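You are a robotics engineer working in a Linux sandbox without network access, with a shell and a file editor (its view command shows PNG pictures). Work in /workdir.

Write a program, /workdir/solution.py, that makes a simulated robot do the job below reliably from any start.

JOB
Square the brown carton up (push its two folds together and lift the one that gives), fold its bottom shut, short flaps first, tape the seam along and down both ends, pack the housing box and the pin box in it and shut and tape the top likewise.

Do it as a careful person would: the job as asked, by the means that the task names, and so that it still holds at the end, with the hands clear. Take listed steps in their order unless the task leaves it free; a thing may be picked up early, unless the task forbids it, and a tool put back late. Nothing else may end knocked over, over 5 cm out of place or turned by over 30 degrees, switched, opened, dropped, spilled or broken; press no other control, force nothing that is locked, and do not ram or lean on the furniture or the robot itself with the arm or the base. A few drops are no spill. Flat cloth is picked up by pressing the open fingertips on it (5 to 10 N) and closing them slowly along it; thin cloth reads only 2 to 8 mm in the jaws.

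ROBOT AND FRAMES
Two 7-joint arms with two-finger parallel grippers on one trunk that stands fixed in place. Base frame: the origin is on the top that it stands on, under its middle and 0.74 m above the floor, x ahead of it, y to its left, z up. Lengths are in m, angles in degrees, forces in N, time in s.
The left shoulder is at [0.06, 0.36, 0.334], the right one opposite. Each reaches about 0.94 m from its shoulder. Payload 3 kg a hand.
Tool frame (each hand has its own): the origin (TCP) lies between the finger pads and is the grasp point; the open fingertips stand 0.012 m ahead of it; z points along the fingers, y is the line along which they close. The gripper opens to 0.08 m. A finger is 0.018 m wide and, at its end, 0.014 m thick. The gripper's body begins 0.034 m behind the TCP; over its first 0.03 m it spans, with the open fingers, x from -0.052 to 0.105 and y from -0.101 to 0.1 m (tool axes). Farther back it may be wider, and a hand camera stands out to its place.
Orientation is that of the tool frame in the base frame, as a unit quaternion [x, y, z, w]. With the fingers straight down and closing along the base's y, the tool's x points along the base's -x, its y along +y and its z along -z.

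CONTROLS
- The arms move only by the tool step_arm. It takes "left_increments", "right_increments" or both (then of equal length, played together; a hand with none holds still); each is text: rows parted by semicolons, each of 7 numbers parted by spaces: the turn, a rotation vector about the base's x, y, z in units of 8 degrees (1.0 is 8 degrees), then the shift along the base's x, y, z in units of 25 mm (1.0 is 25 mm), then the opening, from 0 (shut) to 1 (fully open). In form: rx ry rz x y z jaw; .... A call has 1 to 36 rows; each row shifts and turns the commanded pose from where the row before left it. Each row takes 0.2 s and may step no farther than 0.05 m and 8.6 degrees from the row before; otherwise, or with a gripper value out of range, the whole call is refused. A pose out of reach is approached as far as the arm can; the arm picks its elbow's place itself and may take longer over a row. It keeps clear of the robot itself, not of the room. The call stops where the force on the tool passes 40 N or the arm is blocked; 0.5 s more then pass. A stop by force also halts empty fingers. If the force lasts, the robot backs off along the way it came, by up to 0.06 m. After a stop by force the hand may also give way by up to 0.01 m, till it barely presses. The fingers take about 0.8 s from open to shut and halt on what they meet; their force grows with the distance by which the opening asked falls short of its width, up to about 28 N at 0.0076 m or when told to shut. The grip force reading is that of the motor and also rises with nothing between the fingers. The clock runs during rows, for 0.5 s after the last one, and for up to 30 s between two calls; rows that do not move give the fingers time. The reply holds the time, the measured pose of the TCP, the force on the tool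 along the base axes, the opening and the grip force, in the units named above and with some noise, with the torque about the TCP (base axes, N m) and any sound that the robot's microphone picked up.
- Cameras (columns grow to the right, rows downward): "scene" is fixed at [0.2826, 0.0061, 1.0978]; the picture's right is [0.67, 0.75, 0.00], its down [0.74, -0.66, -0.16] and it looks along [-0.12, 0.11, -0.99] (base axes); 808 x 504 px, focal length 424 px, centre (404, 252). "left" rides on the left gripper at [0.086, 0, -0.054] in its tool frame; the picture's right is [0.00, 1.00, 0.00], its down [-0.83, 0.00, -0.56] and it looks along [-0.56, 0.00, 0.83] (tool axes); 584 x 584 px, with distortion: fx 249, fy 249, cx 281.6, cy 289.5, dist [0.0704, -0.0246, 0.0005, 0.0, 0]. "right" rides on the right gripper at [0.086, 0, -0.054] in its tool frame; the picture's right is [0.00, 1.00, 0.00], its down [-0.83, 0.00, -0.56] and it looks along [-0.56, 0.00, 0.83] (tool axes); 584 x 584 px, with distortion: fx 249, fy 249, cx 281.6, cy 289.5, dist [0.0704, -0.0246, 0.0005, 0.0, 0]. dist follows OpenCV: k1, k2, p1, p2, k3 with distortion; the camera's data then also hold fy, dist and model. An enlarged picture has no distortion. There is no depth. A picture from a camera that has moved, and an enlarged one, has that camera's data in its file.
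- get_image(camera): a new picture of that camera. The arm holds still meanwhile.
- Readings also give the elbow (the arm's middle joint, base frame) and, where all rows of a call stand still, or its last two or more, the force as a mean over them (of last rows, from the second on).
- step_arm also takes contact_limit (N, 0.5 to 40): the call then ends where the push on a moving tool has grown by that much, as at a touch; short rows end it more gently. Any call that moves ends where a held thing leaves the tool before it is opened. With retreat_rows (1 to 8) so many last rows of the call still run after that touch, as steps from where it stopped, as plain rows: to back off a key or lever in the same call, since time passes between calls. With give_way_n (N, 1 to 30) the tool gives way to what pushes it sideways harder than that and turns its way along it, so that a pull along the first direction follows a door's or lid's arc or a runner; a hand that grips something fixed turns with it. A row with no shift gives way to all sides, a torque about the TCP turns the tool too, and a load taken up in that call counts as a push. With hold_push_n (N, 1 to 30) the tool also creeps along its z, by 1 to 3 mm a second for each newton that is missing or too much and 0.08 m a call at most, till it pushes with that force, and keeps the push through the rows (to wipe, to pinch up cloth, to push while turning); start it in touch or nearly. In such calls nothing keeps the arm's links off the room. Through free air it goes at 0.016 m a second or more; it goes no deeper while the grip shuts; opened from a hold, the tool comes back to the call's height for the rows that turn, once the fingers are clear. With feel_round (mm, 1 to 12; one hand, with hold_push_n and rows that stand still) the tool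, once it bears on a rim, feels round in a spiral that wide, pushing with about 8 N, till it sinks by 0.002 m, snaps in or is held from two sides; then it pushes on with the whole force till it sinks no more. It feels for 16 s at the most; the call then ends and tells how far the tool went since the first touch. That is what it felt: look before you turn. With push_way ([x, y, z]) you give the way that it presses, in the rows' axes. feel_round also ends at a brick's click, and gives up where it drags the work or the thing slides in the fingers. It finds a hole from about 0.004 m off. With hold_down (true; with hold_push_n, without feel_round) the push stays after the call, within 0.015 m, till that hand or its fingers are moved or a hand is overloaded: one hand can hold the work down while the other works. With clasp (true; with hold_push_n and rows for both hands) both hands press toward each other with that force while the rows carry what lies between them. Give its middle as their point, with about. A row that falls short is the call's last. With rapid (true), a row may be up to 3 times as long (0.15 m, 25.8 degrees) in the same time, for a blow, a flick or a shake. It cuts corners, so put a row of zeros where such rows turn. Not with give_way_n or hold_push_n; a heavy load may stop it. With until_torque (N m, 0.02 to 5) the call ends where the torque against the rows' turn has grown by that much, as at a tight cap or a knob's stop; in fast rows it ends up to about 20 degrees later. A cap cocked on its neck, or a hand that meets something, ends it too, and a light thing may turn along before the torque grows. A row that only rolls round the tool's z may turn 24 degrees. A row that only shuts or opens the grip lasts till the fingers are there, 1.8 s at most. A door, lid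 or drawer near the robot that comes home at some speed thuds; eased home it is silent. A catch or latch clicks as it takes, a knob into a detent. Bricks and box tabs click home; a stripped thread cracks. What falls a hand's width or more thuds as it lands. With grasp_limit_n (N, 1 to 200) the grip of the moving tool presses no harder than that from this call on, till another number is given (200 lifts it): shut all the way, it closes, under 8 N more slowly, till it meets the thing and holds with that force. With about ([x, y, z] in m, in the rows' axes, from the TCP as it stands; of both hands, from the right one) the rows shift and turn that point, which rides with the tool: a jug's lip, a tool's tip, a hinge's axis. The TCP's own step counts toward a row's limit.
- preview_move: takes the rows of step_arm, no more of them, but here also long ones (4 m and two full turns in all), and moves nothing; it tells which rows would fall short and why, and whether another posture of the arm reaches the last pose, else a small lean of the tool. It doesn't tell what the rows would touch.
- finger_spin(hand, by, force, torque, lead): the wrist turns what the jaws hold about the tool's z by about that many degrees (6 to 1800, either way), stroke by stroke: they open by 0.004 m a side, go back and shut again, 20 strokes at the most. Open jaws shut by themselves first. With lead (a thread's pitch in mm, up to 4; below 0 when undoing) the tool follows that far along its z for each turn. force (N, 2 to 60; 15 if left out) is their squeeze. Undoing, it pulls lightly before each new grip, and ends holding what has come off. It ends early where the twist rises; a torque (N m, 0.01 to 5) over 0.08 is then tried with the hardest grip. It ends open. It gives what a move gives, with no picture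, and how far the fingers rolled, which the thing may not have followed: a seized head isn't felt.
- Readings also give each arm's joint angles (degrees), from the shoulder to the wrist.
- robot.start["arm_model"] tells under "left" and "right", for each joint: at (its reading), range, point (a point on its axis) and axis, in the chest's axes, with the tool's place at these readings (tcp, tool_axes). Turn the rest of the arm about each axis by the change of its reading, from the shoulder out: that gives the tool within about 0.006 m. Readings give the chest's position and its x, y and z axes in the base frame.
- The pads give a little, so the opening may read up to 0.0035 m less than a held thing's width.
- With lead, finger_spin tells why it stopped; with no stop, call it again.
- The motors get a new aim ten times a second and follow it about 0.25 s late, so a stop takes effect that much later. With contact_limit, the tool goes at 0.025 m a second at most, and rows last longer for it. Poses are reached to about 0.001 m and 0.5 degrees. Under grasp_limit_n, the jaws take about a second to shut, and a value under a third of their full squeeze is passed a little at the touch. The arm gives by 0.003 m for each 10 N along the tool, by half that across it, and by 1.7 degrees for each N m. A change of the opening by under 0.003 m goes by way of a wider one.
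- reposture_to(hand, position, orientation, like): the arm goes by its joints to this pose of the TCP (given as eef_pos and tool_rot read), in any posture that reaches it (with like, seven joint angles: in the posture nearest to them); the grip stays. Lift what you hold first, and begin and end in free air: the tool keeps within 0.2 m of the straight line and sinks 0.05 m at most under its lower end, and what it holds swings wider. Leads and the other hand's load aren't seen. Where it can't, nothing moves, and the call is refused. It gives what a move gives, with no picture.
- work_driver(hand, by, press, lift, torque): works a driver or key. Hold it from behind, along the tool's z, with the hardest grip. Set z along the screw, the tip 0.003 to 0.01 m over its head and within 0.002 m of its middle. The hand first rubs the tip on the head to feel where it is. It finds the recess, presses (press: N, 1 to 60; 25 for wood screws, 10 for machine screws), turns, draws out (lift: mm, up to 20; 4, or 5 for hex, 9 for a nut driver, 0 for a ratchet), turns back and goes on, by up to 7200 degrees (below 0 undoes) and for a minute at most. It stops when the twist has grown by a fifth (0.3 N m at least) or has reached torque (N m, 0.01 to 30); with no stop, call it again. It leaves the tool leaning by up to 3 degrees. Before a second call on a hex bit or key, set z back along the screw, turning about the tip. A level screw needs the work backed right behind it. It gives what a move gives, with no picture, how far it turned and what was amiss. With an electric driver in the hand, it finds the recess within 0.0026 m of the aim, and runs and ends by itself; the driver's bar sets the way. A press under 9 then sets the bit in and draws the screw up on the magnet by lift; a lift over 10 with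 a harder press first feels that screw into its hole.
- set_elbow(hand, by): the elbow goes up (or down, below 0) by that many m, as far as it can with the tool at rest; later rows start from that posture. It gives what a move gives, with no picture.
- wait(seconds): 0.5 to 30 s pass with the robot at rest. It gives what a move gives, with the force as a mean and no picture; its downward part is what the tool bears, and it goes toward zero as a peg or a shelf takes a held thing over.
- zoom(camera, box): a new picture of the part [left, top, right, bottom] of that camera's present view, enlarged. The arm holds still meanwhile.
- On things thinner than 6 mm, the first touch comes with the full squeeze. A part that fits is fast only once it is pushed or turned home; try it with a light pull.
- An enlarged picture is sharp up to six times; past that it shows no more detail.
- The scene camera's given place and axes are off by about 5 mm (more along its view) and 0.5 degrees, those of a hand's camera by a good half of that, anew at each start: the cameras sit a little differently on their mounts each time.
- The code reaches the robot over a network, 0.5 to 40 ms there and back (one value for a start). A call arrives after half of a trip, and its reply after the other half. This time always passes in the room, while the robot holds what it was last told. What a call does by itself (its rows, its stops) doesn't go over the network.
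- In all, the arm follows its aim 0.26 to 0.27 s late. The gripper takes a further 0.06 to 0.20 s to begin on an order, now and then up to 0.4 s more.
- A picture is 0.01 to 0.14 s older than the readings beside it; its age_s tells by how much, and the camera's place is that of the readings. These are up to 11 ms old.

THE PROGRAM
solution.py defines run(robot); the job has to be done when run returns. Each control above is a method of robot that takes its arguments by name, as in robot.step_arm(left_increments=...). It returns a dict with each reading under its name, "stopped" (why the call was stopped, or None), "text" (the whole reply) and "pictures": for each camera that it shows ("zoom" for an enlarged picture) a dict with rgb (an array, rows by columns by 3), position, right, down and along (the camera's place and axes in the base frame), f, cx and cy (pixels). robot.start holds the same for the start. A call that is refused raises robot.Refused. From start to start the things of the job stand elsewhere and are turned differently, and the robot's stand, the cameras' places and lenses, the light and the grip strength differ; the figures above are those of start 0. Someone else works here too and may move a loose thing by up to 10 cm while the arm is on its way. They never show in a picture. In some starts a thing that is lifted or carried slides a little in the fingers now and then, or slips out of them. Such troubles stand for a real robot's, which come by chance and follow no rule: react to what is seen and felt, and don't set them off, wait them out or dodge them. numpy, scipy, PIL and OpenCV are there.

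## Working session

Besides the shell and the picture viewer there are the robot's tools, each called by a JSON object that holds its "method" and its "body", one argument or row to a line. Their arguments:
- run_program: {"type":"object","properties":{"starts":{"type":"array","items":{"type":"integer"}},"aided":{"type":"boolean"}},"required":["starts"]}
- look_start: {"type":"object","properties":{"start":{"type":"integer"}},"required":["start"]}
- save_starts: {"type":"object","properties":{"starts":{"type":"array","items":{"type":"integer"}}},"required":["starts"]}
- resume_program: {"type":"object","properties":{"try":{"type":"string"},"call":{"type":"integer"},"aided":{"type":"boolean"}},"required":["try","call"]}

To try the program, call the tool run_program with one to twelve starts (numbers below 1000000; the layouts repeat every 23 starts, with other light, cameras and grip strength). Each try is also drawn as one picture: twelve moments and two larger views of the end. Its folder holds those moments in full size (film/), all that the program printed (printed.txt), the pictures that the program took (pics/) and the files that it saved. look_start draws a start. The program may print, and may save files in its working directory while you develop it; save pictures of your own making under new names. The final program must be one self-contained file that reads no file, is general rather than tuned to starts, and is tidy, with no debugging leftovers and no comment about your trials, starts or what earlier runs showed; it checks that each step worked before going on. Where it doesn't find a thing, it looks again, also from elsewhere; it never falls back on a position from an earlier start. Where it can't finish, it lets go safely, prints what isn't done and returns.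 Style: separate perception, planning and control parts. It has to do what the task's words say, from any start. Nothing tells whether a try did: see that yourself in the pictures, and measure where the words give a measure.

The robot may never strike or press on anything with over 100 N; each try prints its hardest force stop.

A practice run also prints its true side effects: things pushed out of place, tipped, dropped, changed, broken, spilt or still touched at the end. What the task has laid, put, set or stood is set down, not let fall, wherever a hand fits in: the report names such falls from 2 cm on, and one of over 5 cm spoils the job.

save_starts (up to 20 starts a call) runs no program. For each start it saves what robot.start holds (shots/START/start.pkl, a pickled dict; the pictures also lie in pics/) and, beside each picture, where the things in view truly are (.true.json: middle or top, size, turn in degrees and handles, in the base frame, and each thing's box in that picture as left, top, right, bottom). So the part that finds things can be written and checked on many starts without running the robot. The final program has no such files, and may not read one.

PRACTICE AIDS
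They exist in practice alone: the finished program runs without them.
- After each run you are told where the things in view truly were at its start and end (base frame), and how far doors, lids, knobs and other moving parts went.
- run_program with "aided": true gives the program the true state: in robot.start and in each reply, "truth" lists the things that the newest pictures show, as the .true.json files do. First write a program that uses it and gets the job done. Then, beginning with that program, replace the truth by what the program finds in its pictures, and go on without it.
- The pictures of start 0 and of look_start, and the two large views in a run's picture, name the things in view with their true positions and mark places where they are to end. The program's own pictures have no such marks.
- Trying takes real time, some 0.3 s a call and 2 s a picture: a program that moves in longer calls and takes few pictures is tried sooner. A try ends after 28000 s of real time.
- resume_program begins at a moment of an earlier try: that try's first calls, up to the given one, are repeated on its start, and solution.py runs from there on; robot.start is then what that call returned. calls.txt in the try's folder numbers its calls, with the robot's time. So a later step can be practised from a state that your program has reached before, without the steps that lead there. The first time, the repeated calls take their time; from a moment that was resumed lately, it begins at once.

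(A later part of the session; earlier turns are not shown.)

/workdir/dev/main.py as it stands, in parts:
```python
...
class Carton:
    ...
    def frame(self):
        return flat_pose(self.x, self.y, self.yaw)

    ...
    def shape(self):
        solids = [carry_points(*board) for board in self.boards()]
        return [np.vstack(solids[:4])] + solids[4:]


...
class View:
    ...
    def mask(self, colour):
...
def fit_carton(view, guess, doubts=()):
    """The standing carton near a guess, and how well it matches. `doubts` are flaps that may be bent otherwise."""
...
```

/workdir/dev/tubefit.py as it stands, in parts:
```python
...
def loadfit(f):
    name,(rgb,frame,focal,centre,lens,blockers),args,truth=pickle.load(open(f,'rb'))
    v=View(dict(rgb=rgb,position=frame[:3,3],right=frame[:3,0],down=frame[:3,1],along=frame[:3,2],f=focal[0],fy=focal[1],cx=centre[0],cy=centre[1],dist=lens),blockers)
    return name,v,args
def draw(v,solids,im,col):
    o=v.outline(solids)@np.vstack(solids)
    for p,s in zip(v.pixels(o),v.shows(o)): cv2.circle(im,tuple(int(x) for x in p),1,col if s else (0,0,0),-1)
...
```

```bash
cd /workdir; sed -n 10,30p runs/107_start137/log.txt | cut -c1-230; echo ......; sed -n 330,385p runs/107_start141/log.txt | cut -c1-230
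```

```text
   [40|pic9] find_box [0.0, 0.0, 0.0] a0.00 v0.00 | 
   [40|pic9] find_box [0.0, 0.0, 0.0] a0.00 v0.00 | 
   [40|pic9] find_box [0.203, -0.112, 143.176] a1.00 v1.00 | 
   [40|pic9] find_box [0.203, -0.113, 133.939] a0.24 v1.00 | 
   [40|pic9] find_box [0.176, -0.092, 144.083] a0.77 v1.00 | 
   [41] l p[0.2203, -0.1246, 0.0799] F[0.1, 0.3, -0.6] o0.076 q[44, 23, 25, 134, -22, 27, 50] 
   [42] l p[0.2215, -0.1267, 0.0228] F[0.8, -0.2, 0.3] o0.076 q[50, 31, 18, 131, -28, 21, 55] {'contact_limit': 6}
   [43] l p[0.2216, -0.1267, 0.0229] F[0.3, 0.6, 0.0] o0.0525 T-0.02 M[-0.0, 0.0, 0.0] g34 q[50, 31, 18, 131, -29, 21, 55] 
   [44] l p[0.2235, -0.217, 0.0688] F[0.4, 0.1, -0.6] o0.0 T-0.01 g24 q[36, 41, 39, 113, -40, 40, -28]  stopped in row 24 (left hand): the held thing left the tool; the commanded pose is now the measured one
While trying to set the boxes aside: a thing slipped out of the fingers.
   [45] l p[0.2232, -0.217, 0.2494] F[-0.5, 0.0, -0.6] o0.0 T0.0 g23 q[24, 22, 54, 112, -22, 56, -40] 
   [46] r p[0.4118, -0.36, 0.7901] F[0.0, 0.4, -0.6] o0.0802 M[0.1, -0.0, -0.2] q[0, -40, 0, 100, 0, 80, -20] 
   [50] l p[0.412, 0.3597, 0.7905] F[0.6, -0.3, 0.3] o0.0766 M[0.1, 0.1, 0.1] q[0, -40, 0, 100, 0, 80, -20] 
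   [53|pic10] find_box [0.0, 0.0, 0.0] a0.00 v0.00 | 
   [53|pic10] find_box [0.0, 0.0, 0.0] a0.00 v0.00 | 
   [53|pic10] find_box [0.0, 0.0, 0.0] a0.00 v0.00 | 
   [53|pic10] find_box [0.227, -0.179, 75.971] a1.00 v1.00 | 
   [53|pic10] find_box [0.22, -0.178, 73.832] a0.71 v1.00 | 
   [53|pic10] find_box [0.189, -0.132, 76.034] a0.42 v1.00 | 
   [53] plan left NONE best -9.00
   [54] l p[0.2206, -0.1258, 0.1643] F[-1.7, 0.3, 0.8] o0.0766 M[-0.2, 0.1, 0.0] q[44, 10, 27, 135, -8, 36, 40] 
......
   [487|pic43] find_box [0.267, 0.368, 180.656] a1.00 v1.00 | 
   [487|pic43] find_box [0.268, 0.363, 180.165] a0.72 v1.00 | 
   [487|pic43] find_box [0.252, 0.344, 1.108] a0.54 v1.00 | 
   [487|pic43] find_box [0.25, 0.27, 180.642] a1.00 v1.00 | 
   [487|pic43] find_box [0.251, 0.262, 0.988] a0.48 v1.00 | 
   [487|pic43] find_box [0.213, 0.267, 1.798] a0.79 v1.00 | 
   [487] plan right 0.38 [65, 31, 7, 101, -5, 48, 74]
   [488] r p[0.2722, 0.2709, 0.0798] F[-0.5, 0.2, 1.1] o0.0763 q[65, 40, 7, 100, -6, 41, 74] 
   [489] r p[0.2726, 0.2697, 0.0236] F[0.3, -0.1, 0.4] o0.0763 q[66, 46, 6, 98, -7, 36, 75] {'contact_limit': 6}
   [490] r p[0.2727, 0.2697, 0.0236] F[0.5, 0.4, 0.1] o0.0516 T-0.01 M[-0.0, -0.1, 0.2] g40 q[66, 46, 6, 98, -7, 36, 75] 
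   [491] r p[0.274, 0.27, 0.1525] F[0.4, 1.4, 1.3] o0.0 T-0.03 g33 q[65, 32, 7, 100, -5, 47, 74]  stopped in row 11 (right hand): the held thing left the tool; the commanded pose is now the measured one
While trying to pack the boxes: a thing slipped out of the fingers.
   [492] r p[0.274, 0.2692, 0.3198] F[-0.7, 0.4, -0.5] o0.0 T0.01 g32 q[64, 21, 9, 92, -4, 67, 73] 
   [499|pic44] fit_carton [0.202, -0.002, 0.485, 2.064, -0.291, 0.55, -1.286, 2.876] a0.94 v1.00 | 
   [499|pic44] find_box [0.0, 0.0, 0.0] a0.00 v0.00 | 
   [502] r p[0.4124, -0.3596, 0.7907] F[-0.7, 0.7, 1.1] o0.0763 M[0.2, 0.0, 0.0] q[0, -40, 0, 100, 0, 80, -20] 
   [502] plan right 0.38 [66, 31, 7, 100, -4, 49, 74]
   [505|pic45] find_box [0.266, 0.368, 180.538] a1.00 v1.00 | 
   [505|pic45] find_box [0.267, 0.363, 180.071] a0.72 v1.00 | 
   [505|pic45] find_box [0.251, 0.344, 0.817] a0.54 v1.00 | 
   [505|pic45] find_box [0.259, 0.271, 180.733] a1.00 v1.00 | 
   [505|pic45] find_box [0.258, 0.271, 10.0] a0.24 v1.00 | 
   [505|pic45] find_box [0.222, 0.268, 181.681] a0.76 v1.00 | 
   [505] plan right 0.35 [65, 31, 7, 100, -5, 49, 74]
   [506] r p[0.2825, 0.2711, 0.0797] F[0.7, -0.1, -0.1] o0.0763 q[65, 40, 6, 99, -6, 41, 73] 
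   [507] r p[0.2812, 0.2712, 0.0246] F[-0.1, 0.6, 0.8] o0.0763 q[66, 47, 6, 97, -7, 37, 74] {'contact_limit': 6}
   [508] r p[0.2811, 0.2717, 0.0246] F[0.2, -0.3, 0.5] o0.0513 T0.03 M[-0.1, -0.0, 0.1] g42 q[66, 47, 5, 96, -7, 37, 74] 
   [509] r p[0.2811, 0.2722, 0.1199] F[0.4, 0.5, 1.9] o0.0 T-0.01 g28 q[65, 36, 7, 99, -6, 45, 74]  stopped in row 8 (right hand): the held thing left the tool; the commanded pose is now the measured one
While trying to pack the boxes: a thing slipped out of the fingers.
   [510] r p[0.2816, 0.2714, 0.2989] F[0.4, 1.2, 0.6] o0.0 T-0.03 g28 q[64, 23, 8, 92, -4, 65, 72] 
   [517|pic46] fit_carton [0.202, -0.001, 0.14, 2.092, -0.261, 0.081, -1.285, 2.475] a0.96 v1.00 | 
   [517|pic46] find_box [0.0, 0.0, 0.0] a0.00 v0.00 | 
   [520] r p[0.4121, -0.3597, 0.7908] F[0.8, 0.0, -1.0] o0.0761 M[-0.0, -0.0, -0.1] q[0, -40, 0, 100, 0, 80, -20] 
   [520] plan right 0.35 [67, 32, 4, 99, -3, 49, 72]
   [523|pic47] find_box [0.267, 0.368, 180.252] a1.00 v1.00 | 
   [523|pic47] find_box [0.267, 0.363, 179.696] a0.74 v1.00 | 
   [523|pic47] find_box [0.253, 0.343, 0.647] a0.57 v1.00 | 
   [523|pic47] find_box [0.271, 0.273, 0.673] a1.00 v1.00 | 
   [523|pic47] find_box [0.27, 0.271, -9.817] a0.24 v1.00 | 
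   [523|pic47] find_box [0.234, 0.269, 180.604] a0.80 v1.00 | 
   [523] plan right 0.28 [67, 32, 4, 99, -3, 49, 72]
   [524] r p[0.2931, 0.273, 0.0786] F[0.3, 0.0, 0.7] o0.0761 q[66, 41, 4, 97, -4, 42, 71] 
   [525] r p[0.2937, 0.2734, 0.0229] F[0.1, 0.4, 0.5] o0.0761 q[67, 48, 3, 95, -4, 37, 72] {'contact_limit': 6}
   [526] r p[0.2936, 0.2735, 0.023] F[-0.3, 0.1, -0.1] o0.0513 T0.03 M[0.1, -0.0, -0.1] g42 q[67, 48, 3, 95, -4, 37, 72] 
   [527] r p[0.2292, 0.0041, 0.1895] F[0.2, -0.3, -0.7] o0.0513 T0.01 g41 q[60, -8, 6, 150, -3, 45, 68] 
   [528] r p[0.2293, 0.0038, 0.0467] F[-0.8, -0.8, -0.3] o0.0513 T-0.03 g41 q[63, 16, 1, 150, -10, 22, 74] 
   [529] r p[0.2296, 0.0035, 0.0304] F[0.2, -1.0, 0.6] o0.0513 T0.03 g41 q[64, 19, 1, 149, -11, 20, 74] {'contact_limit': 2.5} stopped in row 10 (right hand): the force on the tool changed by as much as was asked; the commanded po
   [530] r p[0.2293, 0.0033, 0.0303] F[-0.3, 0.4, 0.4] o0.0641 M[-0.1, 0.1, 0.2] q[64, 19, 1, 149, -11, 20, 75] 
   [531] r p[0.2278, 0.003, 0.2628] F[0.3, 0.1, 0.6] o0.0641 q[62, -16, 5, 146, -2, 58, 67] 
   [536|pic48] fit_carton [0.201, -0.0, 0.591, 2.12, -1.254, -0.107, -1.455, 2.166] a0.93 v1.00 | 
   [536|pic48] find_box [0.206, 0.001, 1.18] a1.00 v1.00 | 
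   [539|pic49] fit_carton [0.202, -0.0, 0.561, 2.09, -1.337, -0.613, -1.558, 1.784] a0.94 v1.00 | 
   [539|pic49] find_box [0.0, 0.0, 0.0] a0.00 v0.00 | 
   [542] r p[0.4121, -0.3603, 0.7905] F[-0.4, -0.6, -0.1] o0.0765 M[0.0, -0.2, 0.3] q[0, -40, 0, 100, 0, 80, -20] 
   [542] plan right 0.31 [36, 78, 80, 65, -75, 86, -81]
   [546|pic50] find_box [0.267, 0.366, 180.337] a1.00 v1.00 | 
```

```bash
cd /workdir; sed -n 118,140p runs/107_start148/log.txt | cut -c1-230; echo ......; sed -n 352,375p runs/107_start148/log.txt | cut -c1-230; echo; cat dev/lg.py | head -30; cat dev/sheet.py
```

```text
   [170] l p[0.2142, 0.1455, 0.0898] F[-0.4, 0.3, 0.0] o0.0 T0.02 g22 q[41, 30, -28, 161, 82, 99, -9] r p[0.2303, -0.1412, 0.0907] F[-0.3, -0.4, 0.8] o0.0 T0.0 g20 q[39, 30, -26, 156, 76, 98, -6] {'contact_limit': 15}
   [171] l p[0.2145, 0.1409, 0.0901] F[-1.3, 10.6, 1.5] o0.0 T-0.02 M[-0.2, 8.2, 1.4] g22 q[41, 30, -28, 161, 83, 99, -8] r p[0.2303, -0.1371, 0.0908] F[1.8, -9.6, 1.4] o0.0 T0.05 M[0.7, -7.8, 1.2] g20 q[39, 30, -25, 156, 77, 98, 
   [172] l p[0.2073, 0.1383, 0.1571] F[0.7, 10.5, -1.0] o0.0 T-0.07 g23 q[41, 9, -30, 168, 76, 91, 100] r p[0.2075, -0.1387, 0.1575] F[-0.8, -9.8, -0.6] o0.0 T0.06 g21 q[37, 9, -27, 168, 75, 91, 101] {'clasp': True, 'hold_push_n':
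   [173] l p[0.2076, 0.1385, 0.1389] F[1.3, 10.2, 5.9] o0.0 T-0.15 g22 q[40, 15, -28, 166, 77, 93, 96] r p[0.2082, -0.1384, 0.1386] F[0.4, -11.4, 1.0] o0.0 T0.1 g21 q[37, 15, -26, 166, 77, 93, 97] {'clasp': True, 'hold_push_n': 10
   [174] l p[0.207, 0.1529, 0.1504] F[-0.8, 0.1, -0.1] o0.0 T-0.01 g23 q[39, 11, -31, 168, 73, 92, 99] r p[0.2075, -0.1533, 0.1504] F[0.3, 0.7, -0.7] o0.0 T-0.03 g21 q[36, 11, -28, 168, 72, 92, 99] 
   [182|pic19] fit_carton [0.198, 0.0, -0.005, -0.415, 0.193, -0.222, 0.017, -0.288] a0.87 v1.00 | 
== 4 fold the bottom's short flaps call 182 t 375
   [185|pic20] fit_carton [0.196, -0.015, -0.001, 0.084, 0.219, 42.528, 1.492, 3.008] a0.80 v1.00 | 
   [185] plan left 0.34 [53, 0, 19, 125, 0, 54, 72]
   [187] l p[0.2223, -0.1472, 0.285] F[-0.4, 0.5, 0.3] o0.0698 M[0.1, 0.1, 0.1] q[49, 0, 24, 125, 0, 54, 72] 
   [188] l p[0.2227, -0.1341, 0.2348] F[1.0, 0.0, 1.6] o0.0698 q[48, 3, 24, 131, -2, 46, 73] {'contact_limit': 20} stopped in row 18 (left hand): the force on the tool changed by as much as was asked; the commanded pose now lies o
While trying to fold the bottom's short flaps: a finger met the carton's rim.
   [189] l p[0.2223, -0.135, 0.2348] F[1.5, 0.7, 2.6] o0.0798 M[1.0, 0.2, 2.9] q[48, 3, 24, 131, -2, 46, 74] 
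   [190] l p[0.2237, -0.1346, 0.3198] F[-0.9, 0.4, -0.3] o0.0798 q[48, -4, 24, 125, 2, 59, 71] 
   [197|pic21] fit_carton [0.197, -0.0, -0.175, -0.068, 1.01, 1.27, 0.217, 1.903] a0.94 v1.00 | 
   [200] l p[0.2228, -0.1273, 0.3114] F[0.5, 0.4, -0.4] o0.0 T-0.01 M[0.0, -0.2, 0.2] g23 q[70, -4, 2, 127, 0, 58, 71] 
   [201] l p[0.2217, -0.1275, 0.2883] F[0.3, 0.1, 0.1] o0.0 T-0.02 g23 q[70, -3, 2, 129, 0, 54, 71] 
   [202] l p[0.2225, -0.1268, 0.2815] F[-1.0, -0.2, 0.2] o0.0 T0.04 g23 q[70, -2, 2, 130, 0, 53, 71] {'contact_limit': 2} stopped in row 8 (left hand): the force on the tool changed by as much as was asked; the commanded pose now 
   [203] l p[0.2226, -0.1276, 0.281] F[-0.5, 0.8, 5.0] o0.0 T0.03 g23 q[70, -2, 2, 130, 0, 53, 71] 
   [204] l p[0.2233, -0.0394, 0.1995] F[-0.2, -1.2, 2.8] o0.0 T-0.01 g22 q[66, -7, 1, 149, 0, 38, 67] {'contact_limit': 25}
   [205] l p[0.2226, -0.0393, 0.199] F[0.7, -1.3, 1.7] o0.0 T0.0 M[0.8, -0.4, 2.2] g23 q[66, -7, 1, 149, 0, 38, 67] {'contact_limit': 25}
   [206] l p[0.2233, -0.0726, 0.3114] F[0.2, 0.3, -0.3] o0.0 T0.0 g23 q[66, -13, 3, 137, 1, 56, 68] 
   [209|pic22] fit_carton [0.197, 0.001, -0.173, -1.175, 0.531, 45.307, 0.124, 0.625] a0.96 v1.00 | 
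......
   [519] plan right 0.31 [35, 84, 88, 65, -83, 91, -80]
   [523|pic45] find_box [0.266, 0.366, 180.203] a1.00 v1.00 | 
   [523|pic45] find_box [0.267, 0.367, 189.589] a0.34 v1.00 | 
   [523|pic45] find_box [0.282, 0.367, 180.788] a0.76 v1.00 | 
   [523] plan right 0.41 [35, 82, 86, 66, -81, 90, -79]
   [524] r p[0.2626, 0.3673, 0.0889] F[0.1, -0.6, 0.0] o0.0754 q[36, 84, 76, 66, -78, 80, -80] 
   [525] r p[0.2645, 0.365, 0.0344] F[-0.1, 0.1, -0.6] o0.0754 q[38, 85, 70, 64, -77, 74, -80] {'contact_limit': 6}
   [526] r p[0.2644, 0.365, 0.0344] F[0.7, 0.1, 0.3] o0.0558 T-0.01 M[0.1, 0.0, 0.1] g29 q[38, 85, 70, 64, -77, 74, -80] 
   [527] r p[0.264, 0.3673, 0.1762] F[-0.1, 0.1, 0.7] o0.0003 T0.0 g22 q[36, 74, 75, 66, -69, 83, -81]  stopped in row 12 (right hand): the held thing left the tool; the commanded pose is now the measured one
While trying to pack the boxes: a thing slipped out of the fingers.
   [528] r p[0.2646, 0.3665, 0.3204] F[-0.4, 0.4, -0.5] o0.0003 T0.0 g22 q[42, 65, 78, 53, -63, 96, -86] 
   [537|pic46] fit_carton [0.203, -0.0, -0.133, 2.08, 0.543, -1.414, -0.34, -0.292] a0.99 v1.00 | 
   [537|pic46] find_box [0.0, 0.0, 0.0] a0.00 v0.00 | 
   [540] r p[0.4116, -0.3601, 0.7898] F[-0.1, 0.1, -0.4] o0.0756 M[-0.1, -0.1, 0.0] q[0, -40, 0, 100, 0, 80, -20] 
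   [540] plan right 0.38 [35, 79, 81, 66, -76, 87, -80]
   [544|pic47] find_box [0.262, 0.367, 176.216] a1.00 v1.00 | 
   [544|pic47] find_box [0.264, 0.367, 186.114] a0.35 v1.00 | 
   [544|pic47] find_box [0.28, 0.367, 177.368] a0.73 v1.00 | 
   [544] plan right 0.24 [36, 76, 77, 67, -72, 84, -80]
   [545] r p[0.2599, 0.3662, 0.0892] F[0.5, 0.0, 0.3] o0.0756 q[36, 82, 73, 67, -76, 78, -76] 
   [546] r p[0.2594, 0.3684, 0.0325] F[-0.6, -0.1, -0.5] o0.0756 q[39, 86, 69, 63, -76, 74, -77] {'contact_limit': 6}
   [547] r p[0.2596, 0.3684, 0.0327] F[-0.4, -0.1, 0.5] o0.056 T-0.02 M[0.0, 0.0, 0.2] g29 q[39, 86, 69, 64, -76, 73, -77] 
   [548] r p[0.1907, 0.0572, 0.2389] F[0.2, 0.4, -2.8] o0.056 T0.01 g29 q[-22, 66, 103, 140, -64, 80, -61] 
   [549] r p[0.1768, 0.0001, 0.0844] F[0.5, 0.1, -1.7] o0.056 T0.0 g30 q[-24, 69, 81, 152, -87, 68, -54] 

import sys,glob,re
d=sorted(glob.glob(f'/workdir/runs/{sys.argv[1]}*'))[0]; a,b=(int(x) for x in sys.argv[2:4]) if len(sys.argv)>3 else (0,99999); n=0
for l in open(d+'/log.txt'):
    m=re.match(r'   \[(\d+)',l) or re.search(r'call (\d+)',l)
    if m: n=int(m.group(1))
    if not a<=n<=b: continue
    if len(sys.argv)<4 and re.match(r'   \[\d+\] [lr] p',l) and 'limit at' not in l and 'slip' not in l and 'left the' not in l and 'reach' not in l: continue
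    l=l.rstrip()
    if 'q' not in sys.argv: l=re.sub(r' q\[[^\]]*\]','',l)
    for x,y in (("the force on the tool changed by as much as was asked; the commanded pose now lies on the row's line, as far along as the tool got",'TOUCH'),("(the readings are from after the stop); the commanded pose is now the measured one",''),("'hold_push_n'",'push'),("'contact_limit'",'lim'),(', ',','),('the force on the tool passed its limit at','FORCE'),('REFUSED reposture_to it found no way there; nothing moved','REFUSED')): l=l.replace(x,y)
    print(re.sub(r'(?<![0-9])0[.]','.',l.strip())[:250])
"""sheet.py run[_start] [first last|a,b,c] [-c cols] [-h height] [-n filter]: contact sheet -> view/a.png"""
import sys,glob,cv2,numpy as np,os
a=sys.argv[1:]; cols=3; H=420
if '-c' in a: i=a.index('-c'); cols=int(a[i+1]); del a[i:i+2]
if '-h' in a: i=a.index('-h'); H=int(a[i+1]); del a[i:i+2]
pat=''
if '-n' in a: i=a.index('-n'); pat=a[i+1]; del a[i:i+2]
r,*s=a[0].split('_'); runs=sorted(glob.glob(f'/workdir/runs/{int(r):03d}_start{s[0] if s else "*"}'))
num=lambda f:int(os.path.basename(f).split('_')[0]); fs=[]
for run in runs:
    g=sorted(glob.glob(run+'/pics/*.png'))
    if len(a)>1 and ',' in a[1]: g=[f for f in g if num(f) in [int(x) for x in a[1].split(',') if x]]
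    else: g=[f for f in g if (int(a[1]) if len(a)>1 else 1)<=num(f)<=(int(a[2]) if len(a)>2 else 9999)]
    fs+=[f for f in g if pat in os.path.basename(f)]
ims=[]
for f in fs:
    im=cv2.imread(f); im=cv2.resize(im,(int(im.shape[1]*H/im.shape[0]),H),interpolation=cv2.INTER_AREA)
    g=np.percentile(im,98); im=np.clip(im*(235/max(g,120)),0,255).astype(np.uint8)
    cv2.putText(im,f.split('/')[-3][9:]+':'+os.path.basename(f)[:-4],(4,16),0,0.5,(0,255,255),1); ims.append(im)
rows=[np.hstack(ims[i:i+cols]) for i in range(0,len(ims),cols)]; W=max(r.shape[1] for r in rows)
cv2.imwrite('/workdir/view/a.png',np.vstack([np.pad(r,((0,0),(0,W-r.shape[1]),(0,0))) for r in rows])); print(runs,len(fs))
```

```bash
cd /workdir; ls runs/107_start148/ | head -30; ls runs/107_start148/pics | sed -n 30,70p | tr '\n' ' '; cat dev/drive.py | head -120; cat dev/tubefit.py
```

```text
calls.txt
film
film.png
fit_0161.pkl
fit_0182.pkl
fit_0185.pkl
fit_0197.pkl
fit_0209.pkl
fit_0226.pkl
fit_0238.pkl
fit_0255.pkl
fit_0269.pkl
fit_0283.pkl
fit_0286.pkl
fit_0298.pkl
fit_0308.pkl
fit_0413.pkl
fit_0435.pkl
fit_0444.pkl
fit_0453.pkl
fit_0462.pkl
fit_0492.pkl
fit_0495.pkl
fit_0513.pkl
fit_0516.pkl
fit_0537.pkl
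fit_0559.pkl
fit_0561.pkl
fit_0572.pkl
fit_0589.pkl
085_right.png 100_left.json 100_left.png 105_left.json 105_left.png 119_left.json 119_left.png 146_left.json 146_left.png 196_left.json 196_left.png 198_left.json 198_left.png 219_left.json 219_left.png 222_left.json 222_left.png 235_left.json 235_left.png 248_left.json 248_left.png 266_right.json 266_right.png 279_right.json 279_right.png 298_left.json 298_left.png 313_left.json 313_left.png 328_left.json 328_left.png 331_left.json 331_left.png 344_left.json 344_left.png 355_left.json 355_left.png 372_right.json 372_right.png 467_left.json 467_left.png """dev harness: logs, pickles the job at each stage, resumes."""
import sys,pickle,json,time,os,traceback,glob
sys.path.insert(0,'/workdir/dev')
import numpy as np, main
from main import *
np.set_printoptions(precision=4,suppress=True,linewidth=200)
class Proxy:
    def __init__(s,robot,n0=0,verbose=False):
        s._r=robot; s.n=n0; s.start=robot.start; s.Refused=robot.Refused; s.truth=robot.start.get('truth'); s.verbose=verbose; s.t=robot.start['time_s']; s.pic=0
    def __getattr__(s,name):
        f=getattr(s._r,name)
        def call(**kw):
            try: r=f(**kw)
            except s.Refused as e:
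                print(f'   [{s.n}] REFUSED {name} {str(e)[:60]}',*(refusal(kw) if name=='reposture_to' else ())); raise
            s.n+=1; s.t=r.get('time_s',s.t)
            if name in('get_image','zoom'):
                s.pic+=1
                if 'truth' in r: s.truth=r['truth']
                if kw.get('camera')=='scene': print(f'   [{s.n}|pic{s.pic}] scene',truth('carton'))
            extra=[l[:260] for l in r.get('text','').split('\n') if name in('step_arm','reposture_to','wait') and l and not l.startswith(('time_s','left_','right_','chest')) and 'so far' not in l and 'joints allow' not in l]
            if name=='step_arm' and (s.verbose or [e for e in extra if 'as much as' not in e]):
                hs=[h for h in('left','right') if h+'_increments' in kw or np.linalg.norm(r.get(h+'_contact_force',0))>8]
                print(f'   [{s.n}]',*[f"{h[0]} p{np.round(r[h+'_eef_pos'],4).tolist()} F{r[h+'_contact_force']} o{r[h+'_opening']}{' T%s'%r[h+'_wrist_torque'][0] if r[h+'_grasp_force']>15 else ''}{' M%s'%np.round(r[h+'_mean force'],1).tolist() if h+'_mean force' in r else ''}{' g%.0f'%r[h+'_grasp_force'] if r[h+'_grasp_force']>15 else ''} q{np.round(r[h+'_joint angles']).astype(int).tolist()}" for h in hs],{k:v for k,v in kw.items() if 'incr' not in k and k!='push_way'} or '',*extra)
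            elif name=='reposture_to' and (hs:=[h for h in('left','right') if np.linalg.norm(r.get(h+'_contact_force',0))>8]): print(f'   [{s.n}]',*[f"{h[0]} p{np.round(r[h+'_eef_pos'],4).tolist()} F{r[h+'_contact_force']} rp" for h in hs],*extra)
            elif extra and name!='step_arm': print(f'   [{s.n}] {name}',*extra)
            if PEEK[0] and name=='step_arm' and JOB[0].holds_gun() and abs(JOB[0].rig.tool(JOB[0].side)[1,3])<0.4: peek(s,r)
            return r
        return call
PEEK=[False]
def peek(s,r):
    job=JOB[0]; job.rig._note(r); T={}
    for c in('scene',ARM_NAME[-job.side]):
        q=s._r.get_image(camera=c); s.n+=1; T.update({t['name']:t for t in q['truth']})
    G=job.rig.tool(job.side)@np.linalg.inv(gun_grip())
    pickle.dump((G,T,job.carton),open(f'peek_{s.n:04d}.pkl','wb'))
P=None; QUIET=[False]; JOB=[None]
def refusal(kw):
    import sc
    job=JOB[0]; arm=1 if kw['hand']=='left' else -1; a=job.room.joints[arm]; b=np.array(kw['like']); o=Option(0,None,np.linspace(a,b,10))
    return kw['hand'],a.round().astype(int).tolist(),b.round().astype(int).tolist(),sc.parts(job.room,arm,o),sc.who(job.room,arm,o)
def short(n): return n.replace('brown carton','C').replace(' bottom flap','B').replace(' top flap','T').replace(' wall','W').replace('left','l').replace('right','r').replace('front','f').replace('back','k').replace(' ','')
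def truth(*keys):
    if keys==('carton',):
        T={short(t['name']):t for t in P.truth or [] if 'carton' in t['name']}
        W=[np.array(T[k]['centre']) for k in('ClW','CrW','CfW','CkW') if k in T]
        return ' '.join(f"{k[1:]}:"+(f"{t['now']:.0f}" if 'now' in t else f"{t.get('centre',t.get('top'))},{t.get('yaw')}") for k,t in sorted(T.items()))
    return ' '.join(f"{short(t['name'])}:"+(f"{t['now']:.0f}" if 'now' in t else f"{t.get('centre',t.get('top'))},{t.get('yaw')}"+(f",t{t['tilt']}" if t.get('tilt') else '')) for t in sorted(P.truth or [],key=lambda t:t['name']) if any(k in t['name'] for k in keys))
def spy(name,keys):
    f=getattr(main,name)
    def g(*a,**k):
        r=f(*a,**k); m=r[-1] if isinstance(r,tuple) else r
        if name in('fit_tube','fit_carton'):
            v=a[0]; pickle.dump((name,(v.rgb,v.frame,v.focal,v.centre,v.lens,v.blockers),a[1:],P.truth),open(f'fit_{P.n:04d}.pkl','wb'))
        if QUIET[0]: return r
        if name=='find_box': keys[:]=[{'blue':'housing','green':'pin box'}[a[1]]]
        print(f'   [{P.n}|pic{P.pic}] {name}',(f'{m.values.round(3).tolist()} a{m.agreement:.2f} v{m.visible:.2f}' if isinstance(m,Match) else f'{m.x:.4f} {m.y:.4f} {m.yaw:.2f}' if isinstance(m,Carton) else m),'|',truth(*keys)); return r
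    setattr(main,name,g)
def spies():
    for n,k in (('find_box',['box']),('find_gun',['gun']),('find_flat_carton',['carton']),('fit_tube',['carton']),('fit_carton',['carton'])): spy(n,k)
    for n in('seam_taped','end_taped'): spy(n,[])
    rk=main.ranked
    def ranked(room,arm,found):
        r=rk(room,arm,found)
        if not r or r[0].score<0.5: print(f'   [{P.n}] plan {ARM_NAME[arm]}',f'{r[0].score:.2f} {r[0].path[0].round().astype(int).tolist()}' if r else f'NONE best {max([o.score for o in found],default=-9):.2f}')
        return r
    main.ranked=ranked
def run(robot,resume=None,until=None,verbose=False,extra=None,once=True):
    global P
    spies()
    if resume:
        k,n,job=pickle.load(open(f'/workdir/runs/{resume[0]}/state_{resume[1]}.pkl','rb')); P=Proxy(robot,n,verbose); job.rig.robot=P; patch(job)
    else: k=0; P=Proxy(robot,0,verbose); job=Job(P)
    steps=job.steps(); JOB[0]=job
    try:
        for i in range(k,len(steps)+1):
            job.rig.robot=None; pickle.dump((i,P.n,job),open(f'state_{i}.pkl','wb')); job.rig.robot=P
            if i==len(steps) or i==until: print(f'== reached {i} call {P.n} t {P.t:.0f}'); break
            print(f'== {i} {steps[i][0]} call {P.n} t {P.t:.0f}'); QUIET[0]=i==0
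            if once: steps[i][1]()
            elif not job.attempt(*steps[i]): print('GAVE UP'); break
        if extra: extra(job,P)
    except Exception:
        print('FAILED',''.join(traceback.format_exc().splitlines(True)[-9:]))
def patch(job):
    job.rig.sounds=[]; job.rig.__dict__.setdefault('corrections',{}); job.__dict__.setdefault('gun_room',0.4)
def job_at(robot,tr,stage,n=0,verbose=False):
    global P
    spies()
    k,_,job=pickle.load(open(f'/workdir/runs/{tr}/state_{stage}.pkl','rb')); P=Proxy(robot,n,verbose); job.rig.robot=P; patch(job); job.rig._note(robot.start); JOB[0]=job
    return job
def quiet(robot,**k):
    out=sys.stdout; t=time.time()
    with open('log.txt','w',buffering=1) as f:
        sys.stdout=f
        try: run(robot,**{'once':False,**k})
        finally: sys.stdout=out
    L=open('log.txt').read().split('\n'); print(*[l[:170] for l in L if l.startswith(('While','GAVE','FAILED','== reached','main.','Not done')) or 'Error' in l][-12:],f'real {time.time()-t:.0f}s',sep='\n')
import sys,pickle,glob; sys.path.insert(0,'/workdir/dev')
from main import *
from PIL import Image
def loadfit(f):
    name,(rgb,frame,focal,centre,lens,blockers),args,truth=pickle.load(open(f,'rb'))
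    v=View(dict(rgb=rgb,position=frame[:3,3],right=frame[:3,0],down=frame[:3,1],along=frame[:3,2],f=focal[0],fy=focal[1],cx=centre[0],cy=centre[1],dist=lens),blockers)
    return name,v,args
def draw(v,solids,im,col):
    o=v.outline(solids)@np.vstack(solids)
    for p,s in zip(v.pixels(o),v.shows(o)): cv2.circle(im,tuple(int(x) for x in p),1,col if s else (0,0,0),-1)
if __name__=='__main__':
    ims=[]
    for f in sys.argv[1:]:
        name,v,a=loadfit(f); m=fit_tube(v,*a); print(f,v.frame[:3,3].round(3),m.values.round(3),m.agreement)
        im=v.rgb.copy(); im[cv2.Canny(v.mask('brown')*255,10,20)>0]=(0,255,0)
        draw(v,placed(flat_pose(*m.values[:3]),tube_shape(m.values[3],a[1])),im,(255,0,0)); ims.append(im)
    Image.fromarray(np.hstack(ims)).save('/workdir/view/a.png')
```

```bash
cd /workdir; cat > dev/cartonfit.py <<'E'
import sys,pickle,glob; sys.path.insert(0,'/workdir/dev')
from tubefit import *
import main
ims=[]
for f in sys.argv[1:]:
    name,v,a=loadfit(f); guess=a[0]; doubts=a[1] if len(a)>1 else ()
    F=main.fit
    def spy(*x,**k):
        m=F(*x,**k); print('   ',np.round(x[3],3).tolist(),'->',m.values.round(3).tolist(),'a%.2f stray%.2f v%.2f'%(m.agreement,m.stray,m.visible)); return m
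    main.fit=spy
    c,m=fit_carton(v,*a); main.fit=F; print(f,doubts,v.frame[:3,3].round(3),m.values.round(3),m.agreement)
    im=v.rgb.copy(); im[cv2.Canny(v.mask('brown')*255,10,20)>0]=(0,255,0)
    draw(v,c.shape(),im,(255,0,0)); ims.append(im)
Image.fromarray(np.hstack(ims)).save('/workdir/view/a.png')
E
python3 dev/cartonfit.py runs/107_start148/fit_0185.pkl runs/107_start148/fit_0197.pkl
```

```text
    [0.198, 0.0, -0.005, -0.415, 0.193, -0.222, 0.017, -0.288] -> [0.199, 0.0, -0.031, -0.408, 0.174, -0.286, -0.012, -0.396] a0.87 stray0.09 v1.00
    [0.198, 0.0, -0.005, -0.415, 0.193, 46.0, 0.017, -0.288] -> [0.196, -0.015, -0.001, 0.084, 0.219, 42.528, 1.492, 3.008] a0.80 stray0.05 v1.00
    [0.236, 0.018, -0.005, -0.415, 0.193, -0.222, 0.017, -0.288] -> [0.199, 0.0, -0.032, -0.407, 0.166, -0.295, -0.022, -0.401] a0.87 stray0.09 v1.00
    [0.236, 0.018, -0.005, -0.415, 0.193, 46.0, 0.017, -0.288] -> [0.196, -0.015, -0.0, 0.087, 0.21, 42.515, 1.544, 2.996] a0.80 stray0.04 v1.00
runs/107_start148/fit_0185.pkl ['-y'] [ 0.124 -0.076  0.497] [ 1.9600e-01 -1.5000e-02 -1.0000e-03  8.4000e-02  2.1900e-01  4.2528e+01
  1.4920e+00  3.0080e+00] 0.8
    [0.196, -0.015, -0.001, 0.084, 0.219, 42.528, 1.492, 3.008] -> [0.197, -0.009, -0.338, 3.287, 0.92, 42.576, 1.28, 2.684] a0.59 stray0.23 v1.00
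    [0.196, -0.015, -0.001, 0.084, 0.219, 0.0, 1.492, 3.008] -> [0.197, -0.0, -0.175, -0.068, 1.01, 1.27, 0.217, 1.903] a0.94 stray0.00 v1.00
runs/107_start148/fit_0197.pkl ['-y'] [0.196 0.09  0.497] [ 0.197 -0.    -0.175 -0.068  1.01   1.27   0.217  1.903] 0.9414893617021277
```

View /workdir/view/a.png

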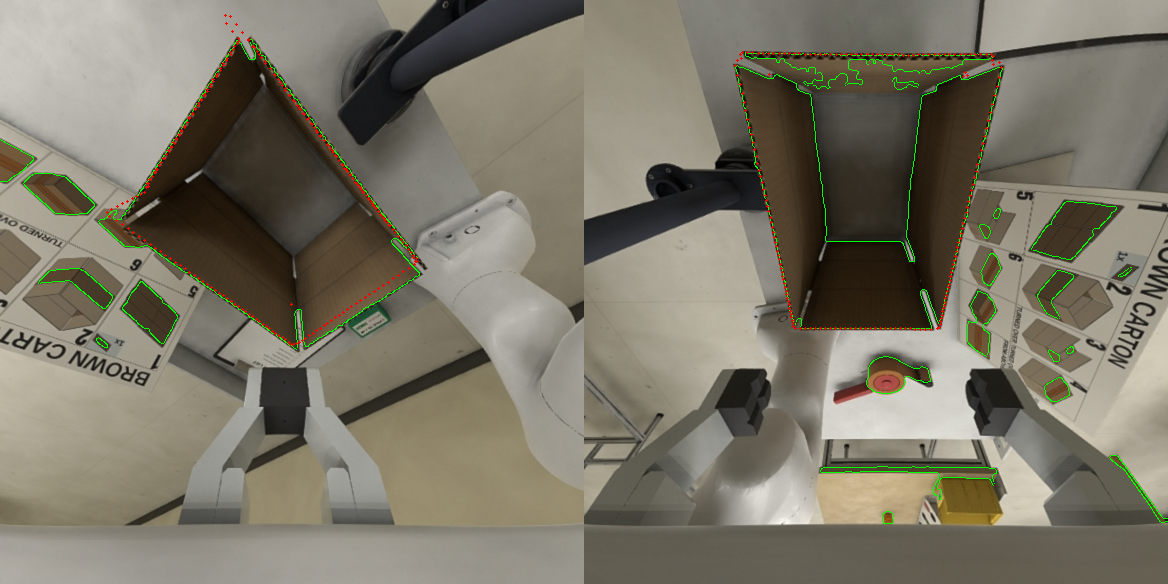

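```bash
cd /workdir; cat > dev/margins.py <<'E'
import sys,pickle,glob; sys.path.insert(0,'/workdir/dev')
from tubefit import *
import main
F=main.fit
for f in sorted(sum([glob.glob(f'runs/{r}_*/fit_*.pkl') for r in sys.argv[1:]],[])):
    name,v,a=loadfit(f)
    if name!='fit_carton' or len(a)<2 or not a[1]: continue
    got=[]
    def spy(*x,**k):
        m=F(*x,**k); got.append((np.array(x[3]),m)); return m
    main.fit=spy
    c,m=fit_carton(v,*a); main.fit=F
    first=[g for g in got if np.allclose(g[0][:2],got[0][0][:2])]
    print(f[5:],a[1],' | '.join('%s>%s %.2f/%.2f=%.2f'%(g[4:].round().astype(int).tolist(),k.values[4:].round().astype(int).tolist(),k.agreement,k.stray,k.agreement-2*k.stray) for g,k in [first[0],max(first[1:],key=lambda t:t[1].agreement-2*t[1].stray)]),flush=True)
E
(python3 dev/margins.py 107 > /tmp/m107.txt 2>&1 &) ; (python3 dev/margins.py 106 101 100 > /tmp/m106.txt 2>&1 &); grep -B1 -h -H "held thing left" runs/*/log.txt | grep -v "^--" | sed 's/runs.//; s/.log.txt//; s/q\[[^]]*\]//; s/the commanded pose.*//' | cut -c1-200 | grep -v "o0.0[0-3][0-9]* .*held thing XX" | tail -70
```

```text
107_start135-   [549] l p[0.2264, -0.1174, 0.0793] F[0.2, -2.9, 2.5] o0.031 M[0.4, -0.7, 2.2]  
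107_start135:   [550] l p[0.2267, -0.1167, 0.079] F[-1.0, 3.1, 3.5] o0.0143 M[0.2, -1.6, 2.7]   stopped in row 2 (left hand): the held thing left the tool; 
107_start137-   [43] l p[0.2216, -0.1267, 0.0229] F[0.3, 0.6, 0.0] o0.0525 T-0.02 M[-0.0, 0.0, 0.0] g34  
107_start137:   [44] l p[0.2235, -0.217, 0.0688] F[0.4, 0.1, -0.6] o0.0 T-0.01 g24   stopped in row 24 (left hand): the held thing left the tool; 
107_start138-   [183] r p[0.2281, 0.1172, 0.1623] F[-0.1, -0.8, 2.9] o0.0308 M[0.2, 0.0, 2.8]  
107_start138:   [184] r p[0.228, 0.117, 0.1623] F[-0.5, -0.2, 2.1] o0.0144 M[-0.0, 0.3, 1.1]   stopped in row 2 (right hand): the held thing left the tool; 
107_start138:   [185] r p[0.228, 0.1171, 0.1625] F[-0.1, -0.1, -1.0] o0.0107 M[0.1, -0.1, 0.2]   stopped in row 3 (right hand): the held thing left the tool; 
107_start138-   [212] l p[0.177, -0.111, 0.1621] F[0.3, 0.4, 0.1] o0.0308 M[0.3, 0.4, 1.6]  
107_start138:   [213] l p[0.1769, -0.1111, 0.1622] F[-0.7, -0.5, -0.5] o0.0101 M[0.2, -0.1, 0.4]   stopped in row 2 (left hand): the held thing left the tool; 
107_start138-   [495] r p[0.1774, 0.1144, 0.0789] F[-0.7, -1.4, 3.5] o0.0499 M[0.0, -1.3, 3.2]  
107_start138:   [496] r p[0.1772, 0.1147, 0.0788] F[0.6, -1.9, 1.7] o0.0329 M[0.3, -0.5, 2.2]   stopped in row 3 (right hand): the held thing left the tool; 
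107_start138-   [525] l p[0.2306, -0.118, 0.0793] F[1.5, -0.8, 0.5] o0.0311 M[0.7, -0.6, 1.3]  
107_start138:   [526] l p[0.2307, -0.1177, 0.0796] F[0.4, 0.3, 1.6] o0.0133 M[0.1, -0.6, 0.1]   stopped in row 4 (left hand): the held thing left the tool; 
107_start141-   [201] l p[0.2246, -0.1164, 0.1617] F[0.1, 0.8, 1.9] o0.0304 M[0.4, -0.3, 2.0]  
107_start141:   [202] l p[0.2248, -0.1169, 0.1615] F[-0.7, 1.1, 3.8] o0.0138 M[0.2, -0.0, 0.4]   stopped in row 2 (left hand): the held thing left the tool; 
107_start141:   [203] l p[0.2248, -0.1169, 0.1616] F[1.0, -0.3, -0.6] o0.0105 M[0.1, 0.1, 0.2]   stopped in row 4 (left hand): the held thing left the tool; 
107_start141-   [230] r p[0.2256, 0.1082, 0.1628] F[0.2, -0.1, 3.5] o0.0309 M[0.2, -0.1, 2.8]  
107_start141:   [231] r p[0.2258, 0.1079, 0.1623] F[0.8, 1.2, 0.6] o0.0101 M[-0.4, 0.8, 2.6]   stopped in row 2 (right hand): the held thing left the tool; 
107_start141-   [490] r p[0.2727, 0.2697, 0.0236] F[0.5, 0.4, 0.1] o0.0516 T-0.01 M[-0.0, -0.1, 0.2] g40  
107_start141:   [491] r p[0.274, 0.27, 0.1525] F[0.4, 1.4, 1.3] o0.0 T-0.03 g33   stopped in row 11 (right hand): the held thing left the tool; 
107_start141-   [508] r p[0.2811, 0.2717, 0.0246] F[0.2, -0.3, 0.5] o0.0513 T0.03 M[-0.1, -0.0, 0.1] g42  
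107_start141:   [509] r p[0.2811, 0.2722, 0.1199] F[0.4, 0.5, 1.9] o0.0 T-0.01 g28   stopped in row 8 (right hand): the held thing left the tool; 
107_start143-   [197] l p[0.2269, -0.12, 0.1635] F[1.1, -1.2, 2.3] o0.0312 M[0.1, -0.1, 2.6]  
107_start143:   [198] l p[0.2264, -0.1197, 0.163] F[0.2, 1.4, -0.2] o0.0121 M[0.4, -0.6, 2.7]   stopped in row 3 (left hand): the held thing left the tool; 
107_start143-   [543] r p[0.1774, 0.118, 0.0788] F[-0.2, 0.9, 1.0] o0.0304 M[-0.2, 0.2, 1.4]  
107_start143:   [544] r p[0.1775, 0.1177, 0.0787] F[-0.7, -1.4, 1.0] o0.0107 M[-0.1, 0.9, 0.2]   stopped in row 2 (right hand): the held thing left the tool; 
107_start146-   [201] r p[0.2242, 0.1183, 0.1628] F[0.0, -0.5, 2.9] o0.05 M[0.3, -0.9, 3.0]  
107_start146:   [202] r p[0.2236, 0.1194, 0.1633] F[0.2, -1.0, 0.3] o0.0298 M[0.1, -0.0, 2.7]   stopped in row 3 (right hand): the held thing left the tool; 
107_start146:   [203] r p[0.2236, 0.1192, 0.1636] F[0.0, 0.1, 0.7] o0.0149 M[-0.1, 0.3, 0.6]   stopped in row 2 (right hand): the held thing left the tool; 
107_start146:   [204] r p[0.2236, 0.1193, 0.1636] F[0.5, -0.2, 1.1] o0.0103 M[0.3, 0.1, 0.7]   stopped in row 3 (right hand): the held thing left the tool; 
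107_start146-   [231] l p[0.1731, -0.1084, 0.1632] F[0.2, 0.3, 4.1] o0.0302 M[0.0, -0.1, 3.2]  
107_start146:   [232] l p[0.1734, -0.1077, 0.1627] F[-0.3, 0.6, 1.4] o0.0126 M[0.0, -0.6, 1.9]   stopped in row 2 (left hand): the held thing left the tool; 
107_start148-   [214] l p[0.2237, -0.1185, 0.1639] F[-0.3, 0.2, 4.1] o0.0502 M[-0.2, 0.8, 3.2]  
107_start148:   [215] l p[0.2234, -0.1195, 0.1637] F[-0.2, 0.1, 0.7] o0.0338 M[-0.2, 0.5, 3.1]   stopped in row 2 (left hand): the held thing left the tool; 
107_start148:   [216] l p[0.2235, -0.1194, 0.164] F[0.3, 0.8, 0.5] o0.0124 M[0.2, -0.2, 0.5]   stopped in row 2 (left hand): the held thing left the tool; 
107_start148-   [243] r p[0.2274, 0.106, 0.1623] F[-0.2, -0.9, 3.6] o0.0504 M[-0.1, -0.7, 3.3]  
107_start148:   [244] r p[0.2272, 0.1068, 0.1626] F[-0.1, -2.4, 2.4] o0.0322 M[0.1, -0.3, 2.2]   stopped in row 3 (right hand): the held thing left the tool; 
107_start148:   [245] r p[0.227, 0.1066, 0.1625] F[0.0, 1.0, 0.1] o0.0121 M[0.0, 0.3, 0.3]   stopped in row 2 (right hand): the held thing left the tool; 
107_start148:   [246] r p[0.227, 0.1068, 0.1625] F[0.7, -0.1, 0.2] o0.01 M[0.3, 0.6, 0.1]   stopped in row 3 (right hand): the held thing left the tool; 
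107_start148-   [526] r p[0.2644, 0.365, 0.0344] F[0.7, 0.1, 0.3] o0.0558 T-0.01 M[0.1, 0.0, 0.1] g29  
107_start148:   [527] r p[0.264, 0.3673, 0.1762] F[-0.1, 0.1, 0.7] o0.0003 T0.0 g22   stopped in row 12 (right hand): the held thing left the tool; 
107_start148-   [607] r p[0.1771, 0.1159, 0.0777] F[0.1, 0.6, 0.9] o0.0313 M[0.1, 0.1, 1.0]  
107_start148:   [608] r p[0.1767, 0.1155, 0.0776] F[-0.4, -1.3, 0.2] o0.0115 M[-0.2, 1.2, 0.2]   stopped in row 4 (right hand): the held thing left the tool; 
107_start149-   [231] r p[0.2269, 0.1095, 0.163] F[0.5, -0.9, 3.7] o0.0506 M[0.2, -1.1, 3.3]  
107_start149:   [232] r p[0.2268, 0.1102, 0.1628] F[-1.2, -2.2, 1.7] o0.0331 M[0.1, -0.1, 2.8]   stopped in row 2 (right hand): the held thing left the tool; 
107_start149:   [233] r p[0.2266, 0.11, 0.1631] F[-0.7, -0.6, 0.8] o0.0125 M[0.1, 0.2, 0.4]   stopped in row 2 (right hand): the held thing left the tool; 
107_start149-   [536] l p[0.23, -0.1187, 0.0783] F[1.0, 0.9, 2.7] o0.0505 M[0.1, 1.1, 2.7]  
107_start149:   [537] l p[0.2301, -0.1194, 0.0778] F[0.7, -0.2, -0.2] o0.03 M[0.7, -0.1, 2.2]   stopped in row 2 (left hand): the held thing left the tool; 
107_start149-   [538] l p[0.2301, -0.1197, 0.078] F[0.6, -0.7, 0.2] o0.0113 M[0.1, -0.3, 0.5]  
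107_start149:   [539] l p[0.2302, -0.1195, 0.0782] F[0.5, -1.5, 0.6] o0.0142 M[0.0, -0.6, 0.0]   stopped in row 8 (left hand): the held thing left the tool; 
107_start149-   [566] r p[0.1827, 0.1168, 0.0789] F[-0.6, -1.0, 1.6] o0.0309 M[-0.1, -0.4, 2.3]  
107_start149:   [567] r p[0.1825, 0.1163, 0.0785] F[0.6, -3.8, 3.6] o0.0145 M[0.0, 0.7, 1.7]   stopped in row 2 (right hand): the held thing left the tool; 
107_start153-   [174] l p[0.2204, -0.1198, 0.1617] F[0.1, 0.1, -0.4] o0.0308 M[0.3, 0.5, 1.4]  
107_start153:   [175] l p[0.2204, -0.12, 0.1617] F[0.4, -0.3, -0.4] o0.0103 M[-0.0, 0.3, 0.2]   stopped in row 2 (left hand): the held thing left the tool; 
107_start153-   [202] r p[0.2275, 0.1096, 0.1626] F[0.3, -0.4, 3.3] o0.05 M[0.1, -0.9, 3.1]  
107_start153:   [203] r p[0.2274, 0.1098, 0.1624] F[0.3, -0.2, 0.4] o0.0297 M[0.2, -0.5, 2.9]   stopped in row 2 (right hand): the held thing left the tool; 
107_start153:   [204] r p[0.2273, 0.1095, 0.1625] F[-0.6, -1.5, 1.0] o0.0149 M[-0.0, 0.1, 0.6]   stopped in row 2 (right hand): the held thing left the tool; 
107_start153:   [205] r p[0.2273, 0.1094, 0.1628] F[-1.5, 0.4, -0.3] o0.0151 M[-0.0, -0.1, -0.0]   stopped in row 2 (right hand): the held thing left the tool; 
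107_start153-   [516] l p[0.2293, -0.1142, 0.079] F[-0.5, -2.2, 0.1] o0.0308 M[0.2, -0.6, 0.7]  
107_start153:   [517] l p[0.2295, -0.1137, 0.0787] F[0.4, 0.3, 0.0] o0.011 M[-0.3, -0.9, 0.0]   stopped in row 2 (left hand): the held thing left the tool; 
107_start153-   [543] r p[0.1774, 0.1171, 0.0791] F[0.7, -1.6, 3.0] o0.0503 M[0.2, -1.6, 3.0]  
107_start153:   [544] r p[0.1769, 0.1181, 0.0794] F[0.5, -2.2, 1.8] o0.0332 M[0.0, 0.1, 2.3]   stopped in row 3 (right hand): the held thing left the tool; 
107_start160-   [201] r p[0.2251, 0.1195, 0.1622] F[-1.3, -0.8, 2.6] o0.0503 M[-0.2, -1.1, 3.2]  
107_start160:   [202] r p[0.2247, 0.1196, 0.1624] F[-0.1, -1.1, 0.9] o0.0286 M[0.1, -0.2, 2.7]   stopped in row 3 (right hand): the held thing left the tool; 
107_start160:   [203] r p[0.2246, 0.1195, 0.1627] F[0.0, -0.3, -0.2] o0.0106 M[0.2, 0.3, 0.5]   stopped in row 2 (right hand): the held thing left the tool; 
107_start160-   [230] l p[0.1794, -0.1081, 0.163] F[0.2, 0.5, 3.0] o0.0502 M[0.4, 1.0, 2.9]  
107_start160:   [231] l p[0.1798, -0.1086, 0.1628] F[0.3, -0.9, 0.8] o0.0292 M[-0.1, 0.0, 2.3]   stopped in row 3 (left hand): the held thing left the tool; 
107_start160:   [232] l p[0.1798, -0.1082, 0.1629] F[0.6, 0.7, 1.3] o0.0118 M[0.4, -0.0, 0.6]   stopped in row 2 (left hand): the held thing left the tool; 
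107_start160-   [576] r p[0.1801, 0.1157, 0.0785] F[-0.3, -0.6, 1.6] o0.0284 M[0.1, -0.4, 1.9]  
107_start160:   [577] r p[0.1804, 0.116, 0.0786] F[-0.6, 0.3, 0.5] o0.0093 M[-0.4, -0.1, 0.2]   stopped in row 4 (right hand): the held thing left the tool; 
```

```bash
cd /workdir; grep -B1 -H "slipped out of the fingers" runs/*/log.txt | grep "held thing" | sed 's/runs.//; s/.log.txt//; s/q\[[^]]*\]//; s/: the held thing.*//; s/F\[[^]]*\]//' | cut -c1-150; echo; grep -h "While trying" runs/09[5-9]*/log.txt runs/10*/log.txt | sort | uniq -c | sort -rn | cut -c1-170; sleep 200; wc -l /tmp/m10*.txt
```

```text
076_start15-   [278] l p[0.2272, -0.1203, 0.1628]  o0.0117   stopped in row 2 (left hand)
076_start15-   [295] l p[0.1722, -0.1333, 0.1625]  o0.0154   stopped in row 4 (left hand)
106_start43-   [317] r p[0.202, -0.0013, 0.2005]  rp stopped (left hand)
107_start137-   [44] l p[0.2235, -0.217, 0.0688]  o0.0 T-0.01 g24   stopped in row 24 (left hand)
107_start141-   [491] r p[0.274, 0.27, 0.1525]  o0.0 T-0.03 g33   stopped in row 11 (right hand)
107_start141-   [509] r p[0.2811, 0.2722, 0.1199]  o0.0 T-0.01 g28   stopped in row 8 (right hand)
107_start148-   [527] r p[0.264, 0.3673, 0.1762]  o0.0003 T0.0 g22   stopped in row 12 (right hand)

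      8 While trying to square the carton up: the carton does not stay square.
      8 While trying to pack the boxes: the housing box is out of reach.
      7 While trying to set the boxes aside: the pin box is out of reach.
      3 While trying to pack the boxes: a thing slipped out of the fingers.
      2 While trying to pack the boxes: a finger met something beside the pin box.
      1 While trying to turn the carton upright: stopped in row 5 (left hand): the force on the tool passed its limit at 56 N (the readings are from after the stop); the 
      1 While trying to turn the carton upright: stopped in row 4 (left hand): the force on the tool passed its limit at 47 N (the readings are from after the stop); the 
      1 While trying to turn the carton upright: stopped (left hand): the force on the tool passed its limit at 40 N (the readings are from after the stop); the commanded
      1 While trying to turn the carton upright: a hand met something beside the carton.
      1 While trying to tape the bottom: the fingertips did not find what they were to drag.
      1 While trying to tape the bottom: stopped in row 4 (right hand): the force on the tool passed its limit at 44 N (the readings are from after the stop); the command
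      1 While trying to tape the bottom: a thing slipped out of the fingers.
      1 While trying to set the boxes aside: a thing slipped out of the fingers.
      1 While trying to set the boxes aside: a finger met something beside the pin box.
      1 While trying to set the boxes aside: a finger met something beside the housing box.
      1 While trying to fold the top's long flaps: a flap did not follow the fingertips.
      1 While trying to fold the bottom's short flaps: a finger met the carton's rim.
      1 While trying to fold the bottom's long flaps: the carton is not to be seen.
      1 While trying to fold the bottom's long flaps: a flap did not follow the fingertips.
  240 /tmp/m106.txt
  193 /tmp/m107.txt
  433 total
```

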